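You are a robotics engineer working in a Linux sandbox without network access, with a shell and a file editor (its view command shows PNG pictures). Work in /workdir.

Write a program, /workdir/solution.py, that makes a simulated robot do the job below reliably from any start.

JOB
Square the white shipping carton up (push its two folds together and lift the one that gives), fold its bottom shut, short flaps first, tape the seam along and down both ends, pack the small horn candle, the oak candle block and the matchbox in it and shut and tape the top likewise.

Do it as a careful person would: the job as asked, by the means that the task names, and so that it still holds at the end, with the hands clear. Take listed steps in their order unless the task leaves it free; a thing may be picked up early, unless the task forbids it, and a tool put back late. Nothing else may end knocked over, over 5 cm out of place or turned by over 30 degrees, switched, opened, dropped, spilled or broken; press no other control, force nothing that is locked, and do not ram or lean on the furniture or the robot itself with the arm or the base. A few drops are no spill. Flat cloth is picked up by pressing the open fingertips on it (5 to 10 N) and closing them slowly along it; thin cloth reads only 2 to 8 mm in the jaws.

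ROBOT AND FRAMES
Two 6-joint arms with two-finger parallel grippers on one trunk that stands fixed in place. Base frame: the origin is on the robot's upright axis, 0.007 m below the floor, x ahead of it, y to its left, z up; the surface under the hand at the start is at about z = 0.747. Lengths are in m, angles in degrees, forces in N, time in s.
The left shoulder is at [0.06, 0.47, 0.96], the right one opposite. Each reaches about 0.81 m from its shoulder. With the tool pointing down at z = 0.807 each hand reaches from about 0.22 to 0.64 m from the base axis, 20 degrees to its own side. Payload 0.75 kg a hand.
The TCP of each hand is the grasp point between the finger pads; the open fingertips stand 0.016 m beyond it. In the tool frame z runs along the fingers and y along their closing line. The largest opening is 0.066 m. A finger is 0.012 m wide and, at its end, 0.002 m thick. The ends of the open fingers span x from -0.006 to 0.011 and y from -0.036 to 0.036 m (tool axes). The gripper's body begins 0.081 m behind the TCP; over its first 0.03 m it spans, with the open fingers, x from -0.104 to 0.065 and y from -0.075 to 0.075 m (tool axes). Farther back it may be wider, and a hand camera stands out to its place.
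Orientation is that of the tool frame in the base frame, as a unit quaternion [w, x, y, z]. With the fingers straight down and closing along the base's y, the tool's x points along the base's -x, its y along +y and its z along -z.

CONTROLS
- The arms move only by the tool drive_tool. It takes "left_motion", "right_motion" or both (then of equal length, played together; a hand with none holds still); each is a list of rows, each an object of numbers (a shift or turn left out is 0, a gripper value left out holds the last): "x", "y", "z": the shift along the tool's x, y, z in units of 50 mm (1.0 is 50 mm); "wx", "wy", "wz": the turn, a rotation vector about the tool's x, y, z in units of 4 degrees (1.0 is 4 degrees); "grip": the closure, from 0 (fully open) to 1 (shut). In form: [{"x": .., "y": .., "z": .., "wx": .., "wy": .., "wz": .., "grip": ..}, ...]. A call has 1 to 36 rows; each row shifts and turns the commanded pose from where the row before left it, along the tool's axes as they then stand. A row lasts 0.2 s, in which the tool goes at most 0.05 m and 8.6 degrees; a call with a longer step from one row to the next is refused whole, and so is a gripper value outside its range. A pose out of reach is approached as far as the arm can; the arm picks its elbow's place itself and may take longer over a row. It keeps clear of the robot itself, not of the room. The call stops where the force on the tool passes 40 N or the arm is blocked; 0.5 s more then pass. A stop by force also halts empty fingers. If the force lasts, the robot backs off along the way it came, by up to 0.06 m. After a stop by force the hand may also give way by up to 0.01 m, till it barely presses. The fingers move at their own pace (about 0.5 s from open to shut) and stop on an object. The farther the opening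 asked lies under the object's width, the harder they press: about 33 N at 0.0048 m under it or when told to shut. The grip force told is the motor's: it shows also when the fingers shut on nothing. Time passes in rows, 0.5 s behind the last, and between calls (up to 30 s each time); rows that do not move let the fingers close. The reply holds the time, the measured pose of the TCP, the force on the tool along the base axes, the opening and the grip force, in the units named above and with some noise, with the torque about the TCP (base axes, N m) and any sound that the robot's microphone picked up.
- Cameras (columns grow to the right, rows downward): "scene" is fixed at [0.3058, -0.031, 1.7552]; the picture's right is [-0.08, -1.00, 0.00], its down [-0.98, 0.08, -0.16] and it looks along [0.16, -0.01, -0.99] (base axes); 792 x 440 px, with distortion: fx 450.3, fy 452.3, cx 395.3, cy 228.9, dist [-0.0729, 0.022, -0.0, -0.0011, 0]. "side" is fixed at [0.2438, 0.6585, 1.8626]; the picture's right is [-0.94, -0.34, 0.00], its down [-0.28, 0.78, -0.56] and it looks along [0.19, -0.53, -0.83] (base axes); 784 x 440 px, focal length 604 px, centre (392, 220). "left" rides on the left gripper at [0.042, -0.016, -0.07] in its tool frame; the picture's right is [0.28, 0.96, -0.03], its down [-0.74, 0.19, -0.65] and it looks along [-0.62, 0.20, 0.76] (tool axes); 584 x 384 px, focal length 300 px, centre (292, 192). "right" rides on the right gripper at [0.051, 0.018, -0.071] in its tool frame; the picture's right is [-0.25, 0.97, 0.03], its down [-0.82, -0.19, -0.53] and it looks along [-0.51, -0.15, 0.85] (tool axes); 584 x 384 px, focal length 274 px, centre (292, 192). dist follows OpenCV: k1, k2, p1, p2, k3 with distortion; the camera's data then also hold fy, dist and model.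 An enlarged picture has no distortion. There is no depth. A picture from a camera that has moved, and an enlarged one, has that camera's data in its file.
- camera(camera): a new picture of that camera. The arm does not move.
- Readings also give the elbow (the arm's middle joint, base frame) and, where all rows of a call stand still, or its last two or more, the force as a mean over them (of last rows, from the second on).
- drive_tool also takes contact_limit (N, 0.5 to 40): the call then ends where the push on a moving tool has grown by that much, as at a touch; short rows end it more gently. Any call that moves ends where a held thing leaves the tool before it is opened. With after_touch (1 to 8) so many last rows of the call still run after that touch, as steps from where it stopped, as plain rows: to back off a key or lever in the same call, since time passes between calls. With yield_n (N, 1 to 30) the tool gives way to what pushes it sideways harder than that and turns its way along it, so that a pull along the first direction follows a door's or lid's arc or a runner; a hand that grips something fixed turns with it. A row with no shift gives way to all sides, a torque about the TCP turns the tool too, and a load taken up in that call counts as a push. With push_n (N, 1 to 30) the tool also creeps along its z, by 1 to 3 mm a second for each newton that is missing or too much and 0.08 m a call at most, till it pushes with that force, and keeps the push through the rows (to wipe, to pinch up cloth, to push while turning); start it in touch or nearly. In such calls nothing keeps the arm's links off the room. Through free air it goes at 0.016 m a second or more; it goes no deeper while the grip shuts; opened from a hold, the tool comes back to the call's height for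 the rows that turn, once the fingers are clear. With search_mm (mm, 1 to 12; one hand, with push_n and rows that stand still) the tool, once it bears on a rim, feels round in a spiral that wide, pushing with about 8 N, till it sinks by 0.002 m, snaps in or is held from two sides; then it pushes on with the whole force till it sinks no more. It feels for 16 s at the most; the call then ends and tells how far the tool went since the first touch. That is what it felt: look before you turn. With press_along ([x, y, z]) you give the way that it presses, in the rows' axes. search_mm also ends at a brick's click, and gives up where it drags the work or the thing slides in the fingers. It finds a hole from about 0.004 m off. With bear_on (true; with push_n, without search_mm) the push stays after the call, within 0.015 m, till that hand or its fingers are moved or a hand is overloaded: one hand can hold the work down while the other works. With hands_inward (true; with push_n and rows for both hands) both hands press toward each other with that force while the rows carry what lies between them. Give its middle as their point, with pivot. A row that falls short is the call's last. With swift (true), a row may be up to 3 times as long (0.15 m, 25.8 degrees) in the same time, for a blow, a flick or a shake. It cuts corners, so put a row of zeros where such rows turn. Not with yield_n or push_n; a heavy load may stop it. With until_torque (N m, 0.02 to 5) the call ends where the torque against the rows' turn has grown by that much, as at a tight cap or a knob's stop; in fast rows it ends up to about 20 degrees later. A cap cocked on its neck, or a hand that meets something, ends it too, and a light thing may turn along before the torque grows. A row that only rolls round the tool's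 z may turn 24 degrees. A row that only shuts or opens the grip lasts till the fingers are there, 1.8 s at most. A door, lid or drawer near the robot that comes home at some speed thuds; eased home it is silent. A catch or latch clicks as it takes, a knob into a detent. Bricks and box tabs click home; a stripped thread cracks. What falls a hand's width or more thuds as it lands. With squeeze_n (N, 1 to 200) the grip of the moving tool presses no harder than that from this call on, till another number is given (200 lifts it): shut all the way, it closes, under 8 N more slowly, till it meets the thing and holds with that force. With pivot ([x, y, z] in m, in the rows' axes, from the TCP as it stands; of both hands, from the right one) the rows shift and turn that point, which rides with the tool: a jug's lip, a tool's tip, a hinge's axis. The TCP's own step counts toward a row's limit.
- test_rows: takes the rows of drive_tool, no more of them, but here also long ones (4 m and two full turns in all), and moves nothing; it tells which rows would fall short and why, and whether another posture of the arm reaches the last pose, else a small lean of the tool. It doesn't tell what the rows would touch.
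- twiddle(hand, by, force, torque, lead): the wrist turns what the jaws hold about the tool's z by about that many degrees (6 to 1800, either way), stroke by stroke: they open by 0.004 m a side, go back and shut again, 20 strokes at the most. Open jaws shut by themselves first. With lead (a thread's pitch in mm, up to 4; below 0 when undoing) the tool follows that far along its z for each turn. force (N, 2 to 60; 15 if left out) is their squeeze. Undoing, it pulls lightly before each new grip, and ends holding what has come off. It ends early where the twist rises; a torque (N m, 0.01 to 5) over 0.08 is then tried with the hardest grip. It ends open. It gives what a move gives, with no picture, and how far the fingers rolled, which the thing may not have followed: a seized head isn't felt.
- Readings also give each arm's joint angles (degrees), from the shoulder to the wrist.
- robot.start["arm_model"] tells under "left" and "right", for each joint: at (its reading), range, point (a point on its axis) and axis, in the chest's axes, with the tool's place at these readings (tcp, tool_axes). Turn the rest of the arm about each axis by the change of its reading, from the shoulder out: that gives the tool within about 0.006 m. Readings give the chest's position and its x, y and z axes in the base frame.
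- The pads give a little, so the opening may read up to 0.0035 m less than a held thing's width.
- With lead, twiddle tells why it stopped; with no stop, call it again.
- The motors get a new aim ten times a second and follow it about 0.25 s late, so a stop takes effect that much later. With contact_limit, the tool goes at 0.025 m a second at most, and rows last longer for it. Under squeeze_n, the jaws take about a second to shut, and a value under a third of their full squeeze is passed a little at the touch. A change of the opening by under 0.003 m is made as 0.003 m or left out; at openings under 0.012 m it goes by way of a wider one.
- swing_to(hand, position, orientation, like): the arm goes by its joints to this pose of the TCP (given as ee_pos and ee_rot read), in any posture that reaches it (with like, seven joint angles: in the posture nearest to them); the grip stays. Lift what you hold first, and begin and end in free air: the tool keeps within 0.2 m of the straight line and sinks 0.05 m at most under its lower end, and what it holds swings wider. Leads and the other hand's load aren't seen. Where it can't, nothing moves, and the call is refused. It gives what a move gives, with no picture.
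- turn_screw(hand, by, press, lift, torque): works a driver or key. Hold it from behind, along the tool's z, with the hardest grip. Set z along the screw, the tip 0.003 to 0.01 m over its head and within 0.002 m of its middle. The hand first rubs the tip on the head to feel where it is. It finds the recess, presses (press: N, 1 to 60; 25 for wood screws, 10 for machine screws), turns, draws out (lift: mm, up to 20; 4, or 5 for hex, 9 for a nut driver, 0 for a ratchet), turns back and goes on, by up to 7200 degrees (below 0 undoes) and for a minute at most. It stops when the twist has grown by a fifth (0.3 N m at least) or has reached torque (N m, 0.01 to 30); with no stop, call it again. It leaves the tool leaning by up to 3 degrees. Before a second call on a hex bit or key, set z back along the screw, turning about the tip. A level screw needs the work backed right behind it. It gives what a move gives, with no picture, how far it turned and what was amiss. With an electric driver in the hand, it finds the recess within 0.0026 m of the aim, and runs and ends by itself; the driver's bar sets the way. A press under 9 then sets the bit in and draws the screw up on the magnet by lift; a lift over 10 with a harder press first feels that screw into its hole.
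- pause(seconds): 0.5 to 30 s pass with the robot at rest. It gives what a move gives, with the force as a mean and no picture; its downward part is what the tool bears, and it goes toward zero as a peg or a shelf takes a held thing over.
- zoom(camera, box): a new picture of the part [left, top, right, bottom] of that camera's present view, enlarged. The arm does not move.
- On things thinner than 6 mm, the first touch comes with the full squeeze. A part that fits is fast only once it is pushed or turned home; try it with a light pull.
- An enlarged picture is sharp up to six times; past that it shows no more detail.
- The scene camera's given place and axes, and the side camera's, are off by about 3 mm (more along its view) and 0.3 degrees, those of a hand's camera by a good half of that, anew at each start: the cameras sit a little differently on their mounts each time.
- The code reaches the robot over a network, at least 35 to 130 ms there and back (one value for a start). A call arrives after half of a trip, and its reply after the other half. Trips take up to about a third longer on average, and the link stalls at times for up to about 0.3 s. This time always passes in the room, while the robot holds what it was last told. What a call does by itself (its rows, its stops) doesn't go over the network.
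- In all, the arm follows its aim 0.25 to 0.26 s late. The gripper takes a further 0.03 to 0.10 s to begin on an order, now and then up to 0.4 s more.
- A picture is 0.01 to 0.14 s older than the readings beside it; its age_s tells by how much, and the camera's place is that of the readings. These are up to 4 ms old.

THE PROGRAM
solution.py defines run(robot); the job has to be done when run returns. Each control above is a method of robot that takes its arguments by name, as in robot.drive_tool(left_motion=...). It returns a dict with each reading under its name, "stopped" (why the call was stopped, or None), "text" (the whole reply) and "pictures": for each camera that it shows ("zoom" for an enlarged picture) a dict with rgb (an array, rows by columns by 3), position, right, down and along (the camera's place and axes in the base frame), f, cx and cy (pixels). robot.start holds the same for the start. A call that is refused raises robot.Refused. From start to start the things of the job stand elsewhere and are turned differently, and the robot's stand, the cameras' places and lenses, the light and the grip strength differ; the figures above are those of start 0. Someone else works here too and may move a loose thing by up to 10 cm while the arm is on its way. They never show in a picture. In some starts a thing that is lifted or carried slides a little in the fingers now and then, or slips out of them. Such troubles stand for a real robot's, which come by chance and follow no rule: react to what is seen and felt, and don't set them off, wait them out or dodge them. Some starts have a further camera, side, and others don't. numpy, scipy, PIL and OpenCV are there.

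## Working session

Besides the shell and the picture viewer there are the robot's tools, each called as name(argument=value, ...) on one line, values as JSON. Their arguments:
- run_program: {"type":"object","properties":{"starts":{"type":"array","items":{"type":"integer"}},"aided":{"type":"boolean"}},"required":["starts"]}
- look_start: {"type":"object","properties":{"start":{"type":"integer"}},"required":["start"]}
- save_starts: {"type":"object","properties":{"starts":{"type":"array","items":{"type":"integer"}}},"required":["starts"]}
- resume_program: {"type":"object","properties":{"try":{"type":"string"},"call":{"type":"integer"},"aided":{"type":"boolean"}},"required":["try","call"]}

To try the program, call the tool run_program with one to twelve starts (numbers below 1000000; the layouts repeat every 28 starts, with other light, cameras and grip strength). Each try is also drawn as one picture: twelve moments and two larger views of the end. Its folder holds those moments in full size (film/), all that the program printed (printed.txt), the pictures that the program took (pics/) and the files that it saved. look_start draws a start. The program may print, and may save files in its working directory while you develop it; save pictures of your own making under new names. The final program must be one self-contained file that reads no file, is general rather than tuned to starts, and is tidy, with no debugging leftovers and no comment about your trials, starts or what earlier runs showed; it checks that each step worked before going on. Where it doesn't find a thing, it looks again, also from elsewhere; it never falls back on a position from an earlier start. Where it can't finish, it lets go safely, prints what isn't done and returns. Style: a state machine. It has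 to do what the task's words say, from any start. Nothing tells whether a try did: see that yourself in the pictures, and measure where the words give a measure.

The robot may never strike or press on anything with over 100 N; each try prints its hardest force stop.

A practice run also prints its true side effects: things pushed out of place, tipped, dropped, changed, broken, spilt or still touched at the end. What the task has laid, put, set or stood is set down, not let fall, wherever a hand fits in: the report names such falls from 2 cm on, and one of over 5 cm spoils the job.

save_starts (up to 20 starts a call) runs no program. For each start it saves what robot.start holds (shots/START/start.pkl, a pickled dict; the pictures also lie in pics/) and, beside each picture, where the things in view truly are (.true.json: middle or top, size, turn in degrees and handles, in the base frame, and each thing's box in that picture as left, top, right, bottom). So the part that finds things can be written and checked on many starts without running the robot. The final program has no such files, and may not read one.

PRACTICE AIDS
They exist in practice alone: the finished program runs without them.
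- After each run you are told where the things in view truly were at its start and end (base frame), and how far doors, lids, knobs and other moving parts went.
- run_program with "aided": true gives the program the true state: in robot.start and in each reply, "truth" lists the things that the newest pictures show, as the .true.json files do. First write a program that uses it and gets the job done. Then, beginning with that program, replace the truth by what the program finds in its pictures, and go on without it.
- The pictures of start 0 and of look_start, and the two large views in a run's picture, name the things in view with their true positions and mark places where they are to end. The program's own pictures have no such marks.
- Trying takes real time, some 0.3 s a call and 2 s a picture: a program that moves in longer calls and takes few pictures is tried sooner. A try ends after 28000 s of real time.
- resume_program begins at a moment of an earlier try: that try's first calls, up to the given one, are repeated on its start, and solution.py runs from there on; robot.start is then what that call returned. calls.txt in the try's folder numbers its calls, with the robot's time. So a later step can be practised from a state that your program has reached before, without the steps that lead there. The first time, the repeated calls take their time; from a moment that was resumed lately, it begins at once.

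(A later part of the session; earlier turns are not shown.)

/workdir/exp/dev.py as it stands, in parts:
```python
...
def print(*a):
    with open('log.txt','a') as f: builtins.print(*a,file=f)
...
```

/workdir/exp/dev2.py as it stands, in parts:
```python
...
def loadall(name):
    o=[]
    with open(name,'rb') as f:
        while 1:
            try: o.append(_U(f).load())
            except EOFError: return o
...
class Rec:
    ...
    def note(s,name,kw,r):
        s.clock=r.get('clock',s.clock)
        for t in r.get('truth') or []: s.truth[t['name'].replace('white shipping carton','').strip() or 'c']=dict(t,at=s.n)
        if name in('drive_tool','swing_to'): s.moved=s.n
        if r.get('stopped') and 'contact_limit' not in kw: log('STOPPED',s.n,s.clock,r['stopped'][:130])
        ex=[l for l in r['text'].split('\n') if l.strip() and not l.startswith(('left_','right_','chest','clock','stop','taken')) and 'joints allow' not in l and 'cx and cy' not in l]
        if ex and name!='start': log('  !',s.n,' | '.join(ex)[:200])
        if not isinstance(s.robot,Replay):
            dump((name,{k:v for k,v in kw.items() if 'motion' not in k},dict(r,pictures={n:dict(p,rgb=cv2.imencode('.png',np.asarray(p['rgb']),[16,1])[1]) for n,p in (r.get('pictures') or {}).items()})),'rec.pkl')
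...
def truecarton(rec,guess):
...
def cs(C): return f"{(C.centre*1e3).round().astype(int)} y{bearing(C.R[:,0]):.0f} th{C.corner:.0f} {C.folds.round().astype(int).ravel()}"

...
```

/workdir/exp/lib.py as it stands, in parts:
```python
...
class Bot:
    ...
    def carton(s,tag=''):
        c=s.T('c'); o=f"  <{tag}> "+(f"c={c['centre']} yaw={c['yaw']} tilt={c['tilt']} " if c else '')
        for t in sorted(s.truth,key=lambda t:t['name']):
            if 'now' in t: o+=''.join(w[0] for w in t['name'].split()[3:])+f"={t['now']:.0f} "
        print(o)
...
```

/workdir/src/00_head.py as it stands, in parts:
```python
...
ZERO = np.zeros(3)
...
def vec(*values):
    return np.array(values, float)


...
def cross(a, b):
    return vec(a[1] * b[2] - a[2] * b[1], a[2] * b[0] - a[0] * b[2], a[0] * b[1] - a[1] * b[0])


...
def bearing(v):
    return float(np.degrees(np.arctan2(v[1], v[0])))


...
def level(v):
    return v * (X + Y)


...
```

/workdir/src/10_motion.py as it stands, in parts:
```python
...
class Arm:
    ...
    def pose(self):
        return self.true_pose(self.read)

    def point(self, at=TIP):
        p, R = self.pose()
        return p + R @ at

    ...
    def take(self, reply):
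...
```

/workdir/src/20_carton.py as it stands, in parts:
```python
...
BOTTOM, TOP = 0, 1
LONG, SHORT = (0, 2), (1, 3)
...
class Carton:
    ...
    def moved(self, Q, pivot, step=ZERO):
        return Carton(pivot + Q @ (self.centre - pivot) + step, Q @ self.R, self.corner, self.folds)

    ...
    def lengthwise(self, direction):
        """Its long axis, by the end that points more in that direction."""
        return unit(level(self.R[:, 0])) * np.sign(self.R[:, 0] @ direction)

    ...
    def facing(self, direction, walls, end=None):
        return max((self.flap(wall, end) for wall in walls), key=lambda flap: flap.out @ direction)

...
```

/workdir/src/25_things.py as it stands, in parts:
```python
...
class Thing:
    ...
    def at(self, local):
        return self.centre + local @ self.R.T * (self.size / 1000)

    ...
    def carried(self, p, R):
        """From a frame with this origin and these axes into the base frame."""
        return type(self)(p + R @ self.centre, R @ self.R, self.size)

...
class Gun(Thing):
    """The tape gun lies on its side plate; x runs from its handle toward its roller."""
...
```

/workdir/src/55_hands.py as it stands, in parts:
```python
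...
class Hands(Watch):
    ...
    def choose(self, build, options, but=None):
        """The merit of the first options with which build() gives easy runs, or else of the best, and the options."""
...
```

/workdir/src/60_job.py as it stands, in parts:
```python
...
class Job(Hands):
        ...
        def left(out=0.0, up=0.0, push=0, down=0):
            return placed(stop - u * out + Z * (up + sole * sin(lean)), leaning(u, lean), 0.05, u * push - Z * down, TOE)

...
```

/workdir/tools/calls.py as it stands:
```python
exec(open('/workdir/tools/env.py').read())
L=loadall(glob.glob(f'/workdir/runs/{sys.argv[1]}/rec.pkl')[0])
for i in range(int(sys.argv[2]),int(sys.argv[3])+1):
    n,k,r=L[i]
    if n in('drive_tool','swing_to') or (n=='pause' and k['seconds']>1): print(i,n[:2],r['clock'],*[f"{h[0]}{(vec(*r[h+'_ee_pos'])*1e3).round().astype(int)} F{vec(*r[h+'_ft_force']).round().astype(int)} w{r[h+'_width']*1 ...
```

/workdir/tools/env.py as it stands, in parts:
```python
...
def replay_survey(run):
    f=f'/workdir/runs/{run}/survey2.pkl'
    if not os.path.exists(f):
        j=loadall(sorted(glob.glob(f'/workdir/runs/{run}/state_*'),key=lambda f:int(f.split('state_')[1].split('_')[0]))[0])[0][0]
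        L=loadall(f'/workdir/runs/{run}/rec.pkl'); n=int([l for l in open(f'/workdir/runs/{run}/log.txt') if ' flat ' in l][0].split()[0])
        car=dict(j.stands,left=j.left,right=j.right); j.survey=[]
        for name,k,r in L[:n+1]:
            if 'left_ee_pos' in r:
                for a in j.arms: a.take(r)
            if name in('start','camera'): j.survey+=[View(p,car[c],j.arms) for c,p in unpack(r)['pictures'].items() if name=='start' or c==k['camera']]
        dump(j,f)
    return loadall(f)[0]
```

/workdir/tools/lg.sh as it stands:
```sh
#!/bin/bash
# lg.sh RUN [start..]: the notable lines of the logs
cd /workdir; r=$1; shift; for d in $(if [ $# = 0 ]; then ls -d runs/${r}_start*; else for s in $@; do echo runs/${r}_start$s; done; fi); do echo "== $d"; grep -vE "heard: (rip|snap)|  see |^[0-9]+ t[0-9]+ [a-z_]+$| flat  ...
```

```bash
cd /workdir && W=220 tools/lg.sh 053
```

```text
== runs/053_start114
81 t147   close Matchbox [577 167 735] 165 [-3.5  2.1  0.1] y-0.1 k1.003
STOPPED 87 156.1 stopped in row 8 (left hand): the held thing left the tool; the commanded pose is now the measured one
89 t158 TROUBLE stopped in row 8 (left hand): the held thing left the tool; the commanded pose is now the measured one ['park', 'pick', 'move', 'play', 'play']
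107 t173   refind Matchbox [571 165 736] 175 [0.4 0.6 0.7] y0.1 k0.998
272 t467   close Gun [ 462 -308  737] -8 [ 3.3 -0.9  1. ] y0.4 k1.000
275 t469   close Gun [ 471 -311  736] -8 [12.6 -2.8  0.2] y0.0 k1.000
287 t489  gun seen [-7  0  1] roller [-6  1 -6] [[-1, 3, -2], [1, 3, -2]]
350 t552   felt [4.3]
399 t639   tight 0 [0.06, 24]
474 t746   close Horn [474 619 737] 0 [ 0.1 -4.3  1.8] y1.2 k1.012
477 t749   close Horn [473 620 737] 0 [-0.8 -3.9  1.8] y0.5 k1.022
496 t782   close Block [590 254 736] 78 [-4.6 -1.2  0.7] y0.2 k1.011
501 t786   close Block [590 254 736] 78 [-4.7 -1.1  0.7] y-0.3 k1.015
520 t818   close Matchbox [621 639 737] -179 [-4.1  3.2  2.2] y0.1 k0.998
523 t820   close Matchbox [621 639 737] -179 [-4.2  3.3  2.2] y-0.1 k0.992
611 t982   close Gun [ 478 -310  736] -9 [4.3 0.1 0.4] y-0.4 k1.000
616 t986   close Gun [ 485 -312  736] -9 [11.4 -0.9  0.3] y-0.3 k1.000
629 t1006  gun seen [-11   0   3] roller [-10   5   2] [[2, 0, -2], [3, 4, -2]]
649 t1024   probe w 0.0228 [[2, 3, -2], [4, -4, -2]] d[ 1  0 -1] r[0 0 0] c0 f[0 0 0 0]
713 t1109 END
0:take_stock 58:clear 73:clear 89:recover 107:clear 121:clear 121:align 138:align 138:open_up 161:stand_up 186:square 210:fold_short 230:fold_long 269:tape 370:turn_over 399:flare 425:flare 471:flare 471:pack 493:pack 517:pack 540:pack 547:fold_short 566:fold_long 608:tape 711:finish 
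== runs/053_start115
65 t106   close Horn [396  67 747] 25 [-4.1 -1.4  0.6] y-0.5 k0.989
103 t173   refind Matchbox [578  24 747] 44 [-0.4  1.   1.1] y0.1 k1.002
126 t211   close Matchbox [412  68 748] 0 [-14.9   0.7  -2. ] y0.9 k0.982
131 t215   close Matchbox [409  68 748] 0 [-18.2   0.7  -2.1] y1.0 k0.973
328 t570  gun seen [1 0 2] roller [ 0 -4  1] [[-2, 2, 1], [-1, 0, 1]]
345 t587   felt [5.4]
394 t641   probe w 0.0255 [[-7, 5, 9], [2, -16, 3]] d[ 0 -1  0] r[0 0 0] c-0 f[0 0 0 0]
396 t646   probe w 0.0227 [[6, -5, 12], [8, 3, -1]] d[ 0 -1  0] r[0 0 0] c-0 f[0 0 0 0]
398 t648   probe w 0.0227 [[6, -5, 12], [8, 4, -1]] d[ 0 -1  0] r[0 0 0] c-0 f[0 0 0 0]
423 t694 TROUBLE the flap is not in the jaws ['pinch']
450 t729 TROUBLE the flap is not in the jaws ['pinch']
479 t762 TROUBLE the flap is not in the jaws ['pinch']
494 t777 END
0:take_stock 58:clear 73:clear 89:clear 122:clear 140:clear 140:align 157:align 157:open_up 181:stand_up 207:square 231:fold_short 270:fold_long 310:tape 411:turn_over 423:recover 438:turn_over 450:recover 465:turn_over 479:recover 
== runs/053_start117
304 t524   close Gun [ 376 -568  741] -37 [ 3.7  0.  -0.1] y-0.6 k1.000
308 t527   close Gun [ 381 -574  740] -37 [10.7 -2.  -0.5] y-1.5 k1.000
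322 t549  gun seen [-5  0  2] roller [-5 -1  2] [[-3, 1, -1], [-2, 0, -1]]
337 t564   felt [4.7]
339 t566   probe w 0.0234 [[-5, 6, 0], [0, -7, 1]] d[ 0 -1  0] r[0 0 0] c-1 f[0 1 0 0]
380 t611   felt [4.8]
382 t614   probe w 0.0227 [[-4, -5, 1], [-3, 0, 0]] d[ 1 -1  0] r[0 0 0] c-1 f[0 1 0 0]
384 t618   probe w 0.0227 [[-3, -5, 1], [-3, -1, -2]] d[ 1 -1  0] r[0 0 0] c-1 f[0 1 0 0]
386 t620   probe w 0.0227 [[-3, -6, 0], [-3, -1, -2]] d[ 1 -1  0] r[0 0 0] c-1 f[0 1 0 0]
400 t646   tight 0 [47, 28, 0.42, -20]
412 t662 TROUBLE the flap is not in the jaws ['pinch']
427 t678   tight -13 [42, 28, 0.42, -20]
543 t850   close Horn [470 559 743] 0 [-3.4 -1.3  1.5] y-0.3 k0.987
562 t882   close Block [436 451 743] -3 [ 3.7 -0.6  1.8] y0.3 k0.985
566 t885   close Block [436 450 743] -3 [ 4.  -0.7  1.8] y0.2 k0.977
592 t923   refind Matchbox [616 457 742] -3 [ 1.9 -6.   0.7] y-0.7 k0.992
592 t923   close Matchbox [616 457 742] -3 [ 1.9 -6.   0.7] y-0.7 k0.992
595 t926   close Matchbox [618 462 742] -3 [ 3.5 -0.9  0.6] y-0.7 k0.980
689 t1093   close Gun [ 384 -577  741] -40 [ 6.3 -0.7 -0.3] y-0.5 k1.000
694 t1097   close Gun [ 388 -583  740] -40 [13.4 -1.9 -0.6] y-0.5 k1.000
706 t1118  gun seen [-8  0  0] roller [-8  0 -2] [[-2, 2, 0], [0, 1, 0]]
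722 t1133   felt [4.8]
724 t1136   probe w 0.0234 [[-3, 5, 0], [2, -7, 1]] d[ 1  0 -1] r[0 0 0] c0 f[0 1 0 0]
775 t1207   probe w 0.023 [[1, -5, 1], [1, 3, 1]] d[ 2  0 -1] r[1 0 0] c0 f[  0   0 -46   0]
777 t1210   probe w 0.023 [[0, -5, 1], [1, 3, 1]] d[ 2  0 -1] r[1 0 0] c0 f[  0   0 -46   0]
779 t1211   probe w 0.023 [[1, -5, 1], [2, 4, 1]] d[ 2  0 -1] r[1 0 0] c0 f[  0   0 -46   0]
779 t1211   felt [14.6]
781 t1214   probe w 0.0248 [[2, -9, 3], [3, 8, 0]] d[ 2  0 -1] r[1 0 0] c0 f[  0   0 -46   0]
783 t1218   probe w 0.0248 [[2, -10, 3], [2, 8, -1]] d[ 2  0 -1] r[1 0 0] c0 f[  0   0 -46   0]
785 t1220   probe w 0.0248 [[2, -9, 2], [2, 9, -1]] d[ 2  0 -1] r[0 0 0] c0 f[-37   0 -46  -1]
800 t1254 END
0:take_stock 58:clear 72:clear 88:clear 106:clear 123:clear 123:align 145:align 145:open_up 168:stand_up 195:square 219:fold_short 259:fold_long 299:tape 400:turn_over 412:recover 427:turn_over 458:flare 486:flare 535:flare 535:pack 559:pack 581:pack 617:pack 624:fold_short 642:fold_long 684:tape 798:finish 
== runs/053_start120
61 t114   close Horn [356 196 735] 28 [-2.8 -2.3  1. ] y0.4 k0.999
66 t118   close Horn [356 195 735] 28 [-3.5 -2.3  1. ] y-0.2 k1.005
107 t191   refind Matchbox [704 272 734] 58 [-0.9  1.5 -1.5] y-0.0 k1.018
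277 t496   close Gun [ 439 -427  736] 54 [ 5.8 -3.4  0.5] y-0.1 k1.000
280 t498   close Gun [ 441 -426  736] 54 [ 7.5 -4.1  0.5] y0.1 k1.000
291 t521  gun seen [-2  0  3] roller [-2  1  2] [[-1, 1, 0], [0, 1, -1]]
301 t533   probe w 0.0218 [[-1, 1, 1], [1, 1, 1]] d[-2 -1  0] r[0 0 0] c-1 f[0 0 0 0]
372 t626  glance moved d[ 3 -1  1] r[-1  1  0] c2 f[ 4 -1 -6  0] d[ 3 -1  2] r[0 0 0] c2 f[-27  -1 -54 -10]
412 t696  glance moved d[-11 -13  -1] r[-1  1  3] c-4 f[ 5 -4 -9  2] d[20 -3 74] r[163 -76  -1] c-9 f[-1  0  3 -7]
430 t722  glance moved d[2 2 0] r[ 1  0 -8] c5 f[-13   4  -5  -9] d[22 16 74] r[-161   78    1] c-4 f[ 0  1  5 -7]
448 t747  glance moved d[-6  4  1] r[0 0 1] c6 f[-8 -8 -1  2] d[16 20 75] r[-162   78    1] c2 f[ 0  1  4 -7]
466 t770  glance moved d[-9  1  1] r[1 1 4] c6 f[ 6 -3 -6 -1] d[ 7 21 76] r[-164   72    3] c8 f[ 1  1  3 -6]
466 t770 TROUBLE the work does not stay in its place ['approach']
549 t866 TROUBLE the work does not stay in its place ['approach']
560 t874 END
0:take_stock 58:clear 74:clear 91:clear 107:clear 124:clear 124:align 141:align 141:open_up 165:stand_up 192:square 216:fold_short 235:fold_long 274:tape 363:turn_over 394:turn_over 466:recover 477:turn_over 549:recover 
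== runs/053_start129
58 t77   find Matchbox [586  98 743] 36 [ 0.1 -1.2  3.4] y0.4 k1.002
58 t77   find Horn [482   0 740] 43 [-3.  -1.7  0.6] y0.6 k0.967
97 t168   close Matchbox [585  98 743] 36 [-0.7 -0.7  3.4] y0.2 k0.986
100 t170   close Matchbox [586  98 743] 36 [-0.3 -0.8  3.4] y0.2 k0.983
263 t475   close Gun [ 421 -428  740] -7 [ 5.7 -0.7  0.6] y0.2 k0.999
266 t478   close Gun [ 422 -429  740] -6 [ 6.9 -1.3  0.6] y0.7 k0.999
278 t497  gun seen [-3  1  1] roller [-3  2 -3] [[-2, 0, -2], [0, 0, -1]]
336 t560   felt [5.1]
370 t610 TROUBLE the flap is not in the jaws ['pinch']
398 t646 TROUBLE the flap is not in the jaws ['pinch']
425 t680 TROUBLE the flap is not in the jaws ['pinch']
440 t697 END
0:take_stock 58:clear 77:clear 94:clear 108:clear 108:align 126:align 126:open_up 150:stand_up 175:square 198:fold_short 217:fold_long 258:tape 356:turn_over 370:recover 385:turn_over 398:recover 413:turn_over 425:recover 
== runs/053_start139
61 t95   close Horn [351 -26 745] 3 [-4.3 -1.4  0.9] y-0.1 k1.007
66 t99   close Horn [352 -26 745] 3 [-3.1 -1.8  0.9] y0.1 k1.029
73 t114   swing refused
  ! 74 left hand out of reach, approached as far as the arm can: row 1 (row 1: the arm can't take that pose from this posture; short by 0.025 m and 4.0 degrees)
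76 t117 TROUBLE a pose was out of reach ['park', 'put', 'reach', 'travel', 'sweep', 'follow', 'play', 'play']
94 t142   close Horn [348 -27 745] 0 [-4.9 -1.3  0.9] y-0.0 k1.016
99 t146   close Horn [350 -28 745] 0 [-3.  -1.9  0.9] y0.4 k1.026
136 t208   refind Matchbox [615 -60 744] 133 [ 0.9  0.5 -0.9] y-0.1 k1.005
147 t220   refind Matchbox [615 -61 744] 133 [ 0.8  0.7 -0.8] y0.0 k1.005
158 t232   refind Matchbox [615 -61 744] 133 [ 0.7  0.8 -1.1] y0.0 k1.006
169 t245   refind Matchbox [615 -60 744] 133 [ 0.9  0.6 -0.8] y0.0 k1.007
169 t245 TROUBLE the work does not stay in its place ['park', 'drag', 'approach']
180 t255   tight -1 ['right', 45, 20]
191 t270   refind Matchbox [615 -61 744] 133 [ 0.6  0.7 -1. ] y-0.1 k1.004
191 t270   tight -1 ['right', 45, 20]
202 t283   refind Matchbox [615 -60 744] 133 [ 1.   0.8 -0.8] y-0.1 k1.007
202 t283   tight -1 ['right', 45, 20]
213 t296   refind Matchbox [615 -60 744] 133 [ 1.   0.7 -0.7] y0.0 k1.003
213 t296   tight -1 ['right', 45, 20]
224 t309   refind Matchbox [616 -61 744] 133 [ 0.6  0.6 -1. ] y-0.1 k1.004
224 t309 TROUBLE the work does not stay in its place ['park', 'drag', 'approach']
246 t334   refind Matchbox [616 -60 744] 133 [ 0.8  0.5 -0.9] y0.0 k1.004
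257 t346   refind Matchbox [615 -61 744] 133 [ 0.8  1.  -1. ] y-0.1 k1.005
268 t359   refind Matchbox [616 -61 744] 133 [ 0.6  0.7 -1.1] y-0.0 k1.005
279 t372   refind Matchbox [615 -60 744] 133 [ 1.   0.8 -0.8] y-0.1 k1.004
279 t372 TROUBLE the work does not stay in its place ['park', 'drag', 'approach']
301 t397   refind Matchbox [615 -60 744] 133 [ 1.1  0.7 -0.9] y0.0 k1.007
312 t409   refind Matchbox [615 -60 744] 133 [ 0.9  0.6 -0.7] y-0.0 k1.006
323 t422   refind Matchbox [616 -60 744] 133 [ 0.7  0.5 -1. ] y-0.1 k1.005
334 t434   refind Matchbox [615 -61 744] 133 [ 0.7  0.7 -1. ] y-0.1 k1.005
334 t434 TROUBLE the work does not stay in its place ['park', 'drag', 'approach']
334 t434 END
0:take_stock 58:clear 76:recover 91:clear 109:clear 126:clear 169:recover 180:clear 224:recover 235:clear 279:recover 290:clear 
```

```bash
cd /workdir; python3 tools/calls.py 053_start129 357 370; python3 tools/calls.py 053_start114 371 384; cat > /tmp/t.py <<'E'
exec(open('/workdir/tools/env.py').read())
for run,n in (('129',356),('115',411),('114',370),('117',400),('117',427),('120',363)):
    j,_=loadall(glob.glob(f'/workdir/runs/053_start{run}/state_{n}_*')[0])[0]; L=loadall(f'/workdir/runs/053_start{run}/rec.pkl')
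    print(run,cs(j.carton),j.choose(j.turning_runs,[(30, 36, 42, 47), (28, 20), (0.42, 0.44), (-20, -12)]))
    R=type('R',(),dict(moved=-1))
    for i in range(n+3,n+13):
        if L[i][0]!='drive_tool': continue
        R.truth={t['name'].replace('white shipping carton','').strip() or 'c':dict(t,at=0) for t in L[i][2]['truth']}; T=truecarton(R,j.carton).moved(np.eye(3),ZERO,j.off); j.left.take(L[i][2])
        u=T.lengthwise(X); a=cross(Z,u); f=T.facing(a,LONG,TOP); d=j.left.point()-level(f.point(.055))-Z*j.table
        print('  ',i,'tip',(vec(d@u,d@a,d[2])*1e3).round(),'w',j.left.width,'moved',((T.centre-j.carton.centre)@np.c_[u,a]*1e3).round(),round(bearing(u)),T.folds[1].round())
E
python3 /tmp/t.py
```

```text
357 dr 596.9 l[315  98 888] F[0 0 3] w24.1 r[ 313 -177 1116] F[8 6 4] w65.9 
358 sw 598.1 l[320  67 866] F[ 1 -1  4] w24.1 r[ 313 -177 1116] F[7 6 4] w65.9 
359 dr 599.7 l[355  80 842] F[ 3 -1  4] w24.1 r[ 313 -177 1116] F[7 6 4] w65.9 
360 dr 601.5 l[355  80 842] F[2 0 4] w24.1 r[ 390 -104  998] F[0 0 3] w60.0 
366 dr 604.9 l[360  72 786] F[-5  5  6] w24.1 r[ 391 -105  952] F[0 1 4] w60.0 
367 dr 605.7 l[361  70 784] F[-4  4  6] w24.1 r[ 391 -105  952] F[1 1 5] w60.0 
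368 dr 606.5 l[362  72 783] F[ 1 -3 -8] w24.1 r[ 391 -105  952] F[1 2 4] w60.0 
369 dr 608.9 l[390  50 766] F[-11  12   6] w23.9 r[ 401 -114  936] F[-1 -5 12] w59.9 
370 dr 610.1 l[393  50 767] F[-8  9  5] w0.0 r[ 401 -114  936] F[-1 -6 13] w59.7 
371 dr 591.6 l[321 100 884] F[ 1 -1  3] w24.1 r[ 296 -188 1110] F[ 0  2 -4] w66.0 
372 sw 592.9 l[339  66 850] F[3 0 2] w24.1 r[ 296 -188 1110] F[ 0  0 -4] w66.0 
373 dr 594.3 l[366  86 832] F[ 3 -1  3] w24.1 r[ 296 -188 1110] F[ 0  0 -4] w66.0 
374 dr 596.1 l[366  86 832] F[ 2 -1  3] w24.1 r[ 388 -104  996] F[-6 -7 -2] w59.8 
380 dr 599.3 l[374  81 774] F[-4  4  6] w24.1 r[ 387 -104  951] F[0 1 3] w59.8 
381 dr 601.8 l[402  55 758] F[-8 10  4] w24.1 r[ 387 -104  936] F[-2 -2 14] w59.8 
382 dr 602.9 l[406  58 759] F[-7  8  5] w2.6 r[ 388 -104  936] F[-1 -2 15] w59.8 
383 dr 605.1 l[407  58 759] F[-3  7  3] w2.4 r[ 375 -120 1022] F[-1  1 -4] w59.8 
384 dr 607.5 l[407  58 759] F[-3  7  4] w2.4 r[ 404 -404 1023] F[8 2 2] w59.8 
129 [409 -81 868] y-42 th88 [57 85 46 84  0 -2  2  0] (5, (30, 28, 0.42, -20))
   359 tip [-139.    2.   88.] w 0.0241 moved [0. 0.] -42 [ 1. -2.  2. -0.]
   360 tip [-139.    2.   88.] w 0.0241 moved [0. 0.] -42 [ 1. -2.  2. -0.]
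   366 tip [-131.   -1.   31.] w 0.0241 moved [0. 0.] -42 [ 1. -2.  2. -0.]
   367 tip [-129.   -1.   29.] w 0.0241 moved [0. 0.] -42 [ 1. -2.  2. -0.]
   368 tip [-128.    0.   29.] w 0.0241 moved [0. 0.] -42 [ 1. -2.  2. -0.]
115 [405 -84 872] y-41 th88 [90 90 90 90  3 -1  1  0] (5, (30, 28, 0.42, -20))
   414 tip [-139.   -0.   87.] w 0.0238 moved [-0. -0.] -41 [ 2. -1.  0. -0.]
   415 tip [-139.   -1.   87.] w 0.0238 moved [-0. -0.] -41 [ 2. -1.  0. -0.]
   421 tip [-129.   -1.   30.] w 0.0238 moved [-0. -0.] -41 [ 2. -1.  0. -0.]
   422 tip [-116.  -11.   12.] w 0.0235 moved [16.  4.] -47 [-2. -1.  3.  2.]
   423 tip [-114.   -8.   13.] w 0.0 moved [16.  4.] -47 [-2. -1.  3.  2.]
114 [406 -84 861] y-42 th87 [90 90 90 90  2  1  1  1] (5, (30, 28, 0.42, -20))
   373 tip [-138.   -1.   88.] w 0.0241 moved [ 1. -0.] -42 [ 2.  0.  0. -0.]
   374 tip [-138.   -0.   88.] w 0.0241 moved [ 1. -0.] -42 [ 2.  0.  0. -0.]
   380 tip [-130.   -1.   30.] w 0.0241 moved [ 1. -0.] -42 [ 2.  0.  0. -0.]
   381 tip [-92.  -2.  14.] w 0.0241 moved [1. 3.] -42 [-0.  0.  2. 22.]
   382 tip [-91.   0.  15.] w 0.0026 moved [1. 3.] -42 [-0.  0.  1. 21.]
117 [409 -88 867] y-42 th88 [90 90 90 90  1  0  3  1] (-0.46341073665830046, (47, 28, 0.42, -20))
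   403 tip [-138.    1.   88.] w 0.0238 moved [-1.  0.] -42 [ 1.  0.  1. -0.]
   404 tip [-138.    1.   88.] w 0.0238 moved [-1.  0.] -42 [ 1.  0.  1. -0.]
   410 tip [-129.    0.   30.] w 0.0238 moved [-1.  0.] -42 [ 1.  0.  1. -0.]
   411 tip [-115.   -7.   19.] w 0.0238 moved [19.  2.] -48 [-2.  0.  0.  5.]
   412 tip [-114.   -7.   19.] w 0.0 moved [19.  2.] -48 [-2.  0.  0.  3.]
117 [ 421 -101  867] y-49 th88 [90 90 90 90  0  0  1  2] (-13.124809998835781, (42, 28, 0.42, -20))
   430 tip [-139.   -1.   88.] w 0.0245 moved [-1.  0.] -49 [-0.  0.  0.  1.]
   431 tip [-139.   -1.   88.] w 0.0245 moved [-1.  0.] -49 [0. 0. 0. 1.]
   437 tip [-129.   -1.   29.] w 0.0245 moved [-1.  0.] -49 [0. 0. 0. 1.]
   438 tip [-129.   -1.   29.] w 0.0245 moved [-1.  0.] -49 [0. 0. 0. 1.]
   439 tip [-129.   -1.   29.] w 0.0245 moved [-1.  0.] -49 [0. 0. 0. 1.]
120 [411 -85 863] y-41 th88 [59 90 43 80 -1  1  1 -2] (5, (30, 28, 0.42, -20))
   366 tip [-140.    1.   90.] w 0.0238 moved [ 0. -0.] -41 [ 1.  0.  0. -0.]
   367 tip [-140.    1.   89.] w 0.0238 moved [ 0. -0.] -41 [ 1.  0.  0. -0.]
   373 tip [-131.   -0.   30.] w 0.0238 moved [ 0. -0.] -41 [ 1.  0.  0. -0.]
   374 tip [-129.   -2.   29.] w 0.0238 moved [ 0. -0.] -41 [ 1.  0.  0. -0.]
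   375 tip [-128.   -1.   29.] w 0.0238 moved [ 0. -0.] -41 [ 1.  0.  0. -0.]
```

```bash
cd /workdir && cat > tools/tapelog.py <<'E'
exec(open('/workdir/tools/env.py').read())
for run in sys.argv[1:]:
    L=loadall(f'/workdir/runs/{run}/rec.pkl')
    for views,g0,g,(p,R),t,off,C in loadall(f'/workdir/runs/{run}/guns.pkl'):
        arm=[a for a,_,_ in views[0].postures][1]; u=C.lengthwise(X); F=np.array([u,cross(Z,u),Z]); out=[]; q=arm.read.copy()
        for i0,l in enumerate(L):
            if 'left_ee_pos' in l[2]:
                arm.take(l[2])
                if np.abs(arm.read-q).max()<.002: break
        for i in range(i0,min(len(L),i0+130)):
            if L[i][0]!='drive_tool': continue
            p0=arm.read.copy(); arm.take(L[i][2])
            if np.abs(p0-arm.read).max()<.001: continue
            r=F@(arm.point(g.at(Gun.roller+Z*29))-C.lid); h=L[i][2]['text'].partition('heard:')[2].split('\n')[0].replace('rip','r').replace('snap','S').replace(', ','').strip()
            e=F@g.carried(*arm.pose()).R[:,0]; tilt=np.degrees(np.arctan2(-e[0],-e[2]))
            touch=abs(r[0])<.133 and r[2]<0 or abs(r[0])<.11 and r[2]<.017
            if h or touch: out.append(f"{i%100}:{r[0]*1e3:.0f},{r[2]*1e3:.0f}"+(f"/{tilt:.0f}°{h}" if h else '')+(f"w{arm.width*1e3:.1f}" if arm.width>.0226 else ''))
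            if r[2]>.09 and r[0]<0: break
        print(run,i0,round(arm.squeeze),' '.join(out))
E
python3 tools/tapelog.py 053_start{114,115,117,120,129}
```

```text
053_start114 282 32 0:127,-57 2:125,-57 4:138,-7/48°r 12:101,11 14:103,10/4°r 16:38,22/-0°rr 35:56,15 37:53,9 39:-101,23/-20°rrr 47:-127,-6 49:-121,-7/-74°r 51:-137,-58/-74°r 53:-121,111/-45°S
053_start114 625 33 44:132,-58 46:125,-56/28°r 48:137,-7/29°Srw22.8 54:104,15/4°r 56:104,15 58:38,27/-0°rr 77:55,14/-20°r 79:55,14 81:-102,28/-20°rrr 89:-127,-7 91:-127,-7/-66°r 93:-142,-46/-66°r 95:-120,111/-45°S
053_start115 324 25 42:126,-56 44:121,-56 46:136,-9/48°r 54:104,11 56:104,11/3°r 58:34,24/-0°r 77:53,14 79:53,13/-20°Sr 81:-104,20/-20°rrr 89:-129,-5 91:-124,2/-74°r 93:-134,-39/-76°rw25.5 95:-116,108/-45°Sw22.7
053_start117 317 21 34:125,-57 36:120,-56 38:135,-8/48°rw23.4 46:100,14 48:103,12/4°r 50:36,26/-0°r 67:54,11 69:53,9/-20°r 71:-103,22/-20°rrr 77:-127,-8 79:-122,-6/-74°r 81:-137,-56/-74°rw22.7 83:-120,109/-45°Sw22.7
053_start117 701 21 19:126,-55 21:120,-55/48°r 23:136,-7/48°rw23.4 29:101,15 31:101,14 33:36,27/-0°Sr 41:51,32/-7°r 48:55,14 50:55,11 54:56,11 56:54,10 60:57,13 62:55,10 70:-128,-6 72:-124,-3 76:-126,-7w23.0 78:-112,-5w23.0 80:-120,-54/-66°rw24.8 82:-118,111/-45°Sw24.8
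053_start120 286 33 4:126,-56 6:124,-55 8:135,-5/48°r 14:104,12 16:103,10/3°r 18:39,23/-0°rr 33:55,11 35:56,10/-20°r 37:-97,21/-20°rrr 41:-125,-5 43:-123,-4/-74°r 45:-132,-57/-75°r 47:-116,113/-45°S
053_start129 273 22 92:125,-57 94:124,-56 96:135,-8/49°r 2:102,12 4:104,12/3°r 6:36,22/-0°r 25:55,14 27:55,10/-20°r 29:-102,20/-20°rrr 33:-125,-8 35:-121,-7/-74°r 37:-134,-59/-74°r 39:-120,111/-45°S
```

```bash
cd /workdir && ls runs/053_start114/film | head -20; python3 - <<'E'
import cv2,glob,numpy as np
ims=[]
for r in ('114','117'):
    im=cv2.imread(f'/workdir/runs/053_start{r}/film.png'); ims.append(im[600:1000])
cv2.imwrite('/workdir/v/a.jpg',np.vstack(ims))
E
```

```text
00_0s.png
01_209s.png
02_527s.png
03_551s.png
04_854s.png
05_1019s.png
06_1034s.png
07_1051s.png
08_1055s.png
09_1065s.png
10_1070s.png
11_1109s.png
```

View /workdir/v/a.jpg

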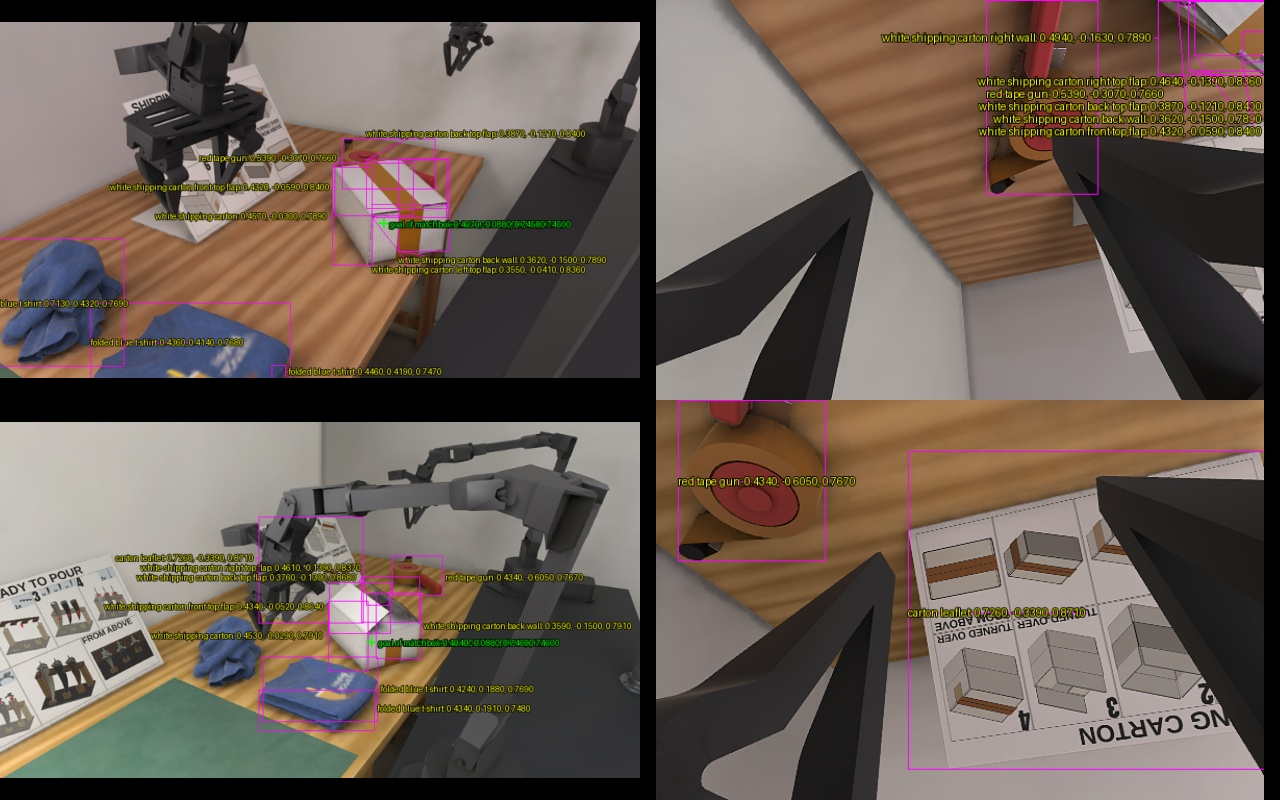

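```bash
cd /workdir && wc -l src/*.py && cat exp/aid.txt && ls runs | tail -8 && cat tools/ed.py
```

```text
   117 src/00_head.py
   215 src/10_motion.py
   156 src/20_carton.py
   152 src/25_things.py
   347 src/30_vision.py
   251 src/40_body.py
   166 src/50_watch.py
   175 src/55_hands.py
   580 src/60_job.py
  2159 total
probe
051_start121
052_start120
053_start114
053_start115
053_start117
053_start120
053_start129
053_start139
import re
def sub(f,a,b,n=1):
    p='/workdir/'+f; s=open(p).read()
    assert s.count(a)>=1,(f,a[:60]); assert n==0 or s.count(a)==n,(f,a[:60],s.count(a))
    open(p,'w').write(s.replace(a,b))
def between(f,a,b,new):
    p='/workdir/'+f; s=open(p).read(); assert s.count(a)==1,(f,a,s.count(a)); i=s.index(a); j=s.index(b,i+1) if b else len(s)
    open(p,'w').write(s[:i]+new+s[j:])
H,M,C,T,V,B,W,N,J=['src/'+x+'.py' for x in('00_head','10_motion','20_carton','25_things','30_vision','40_body','50_watch','55_hands','60_job')]
```

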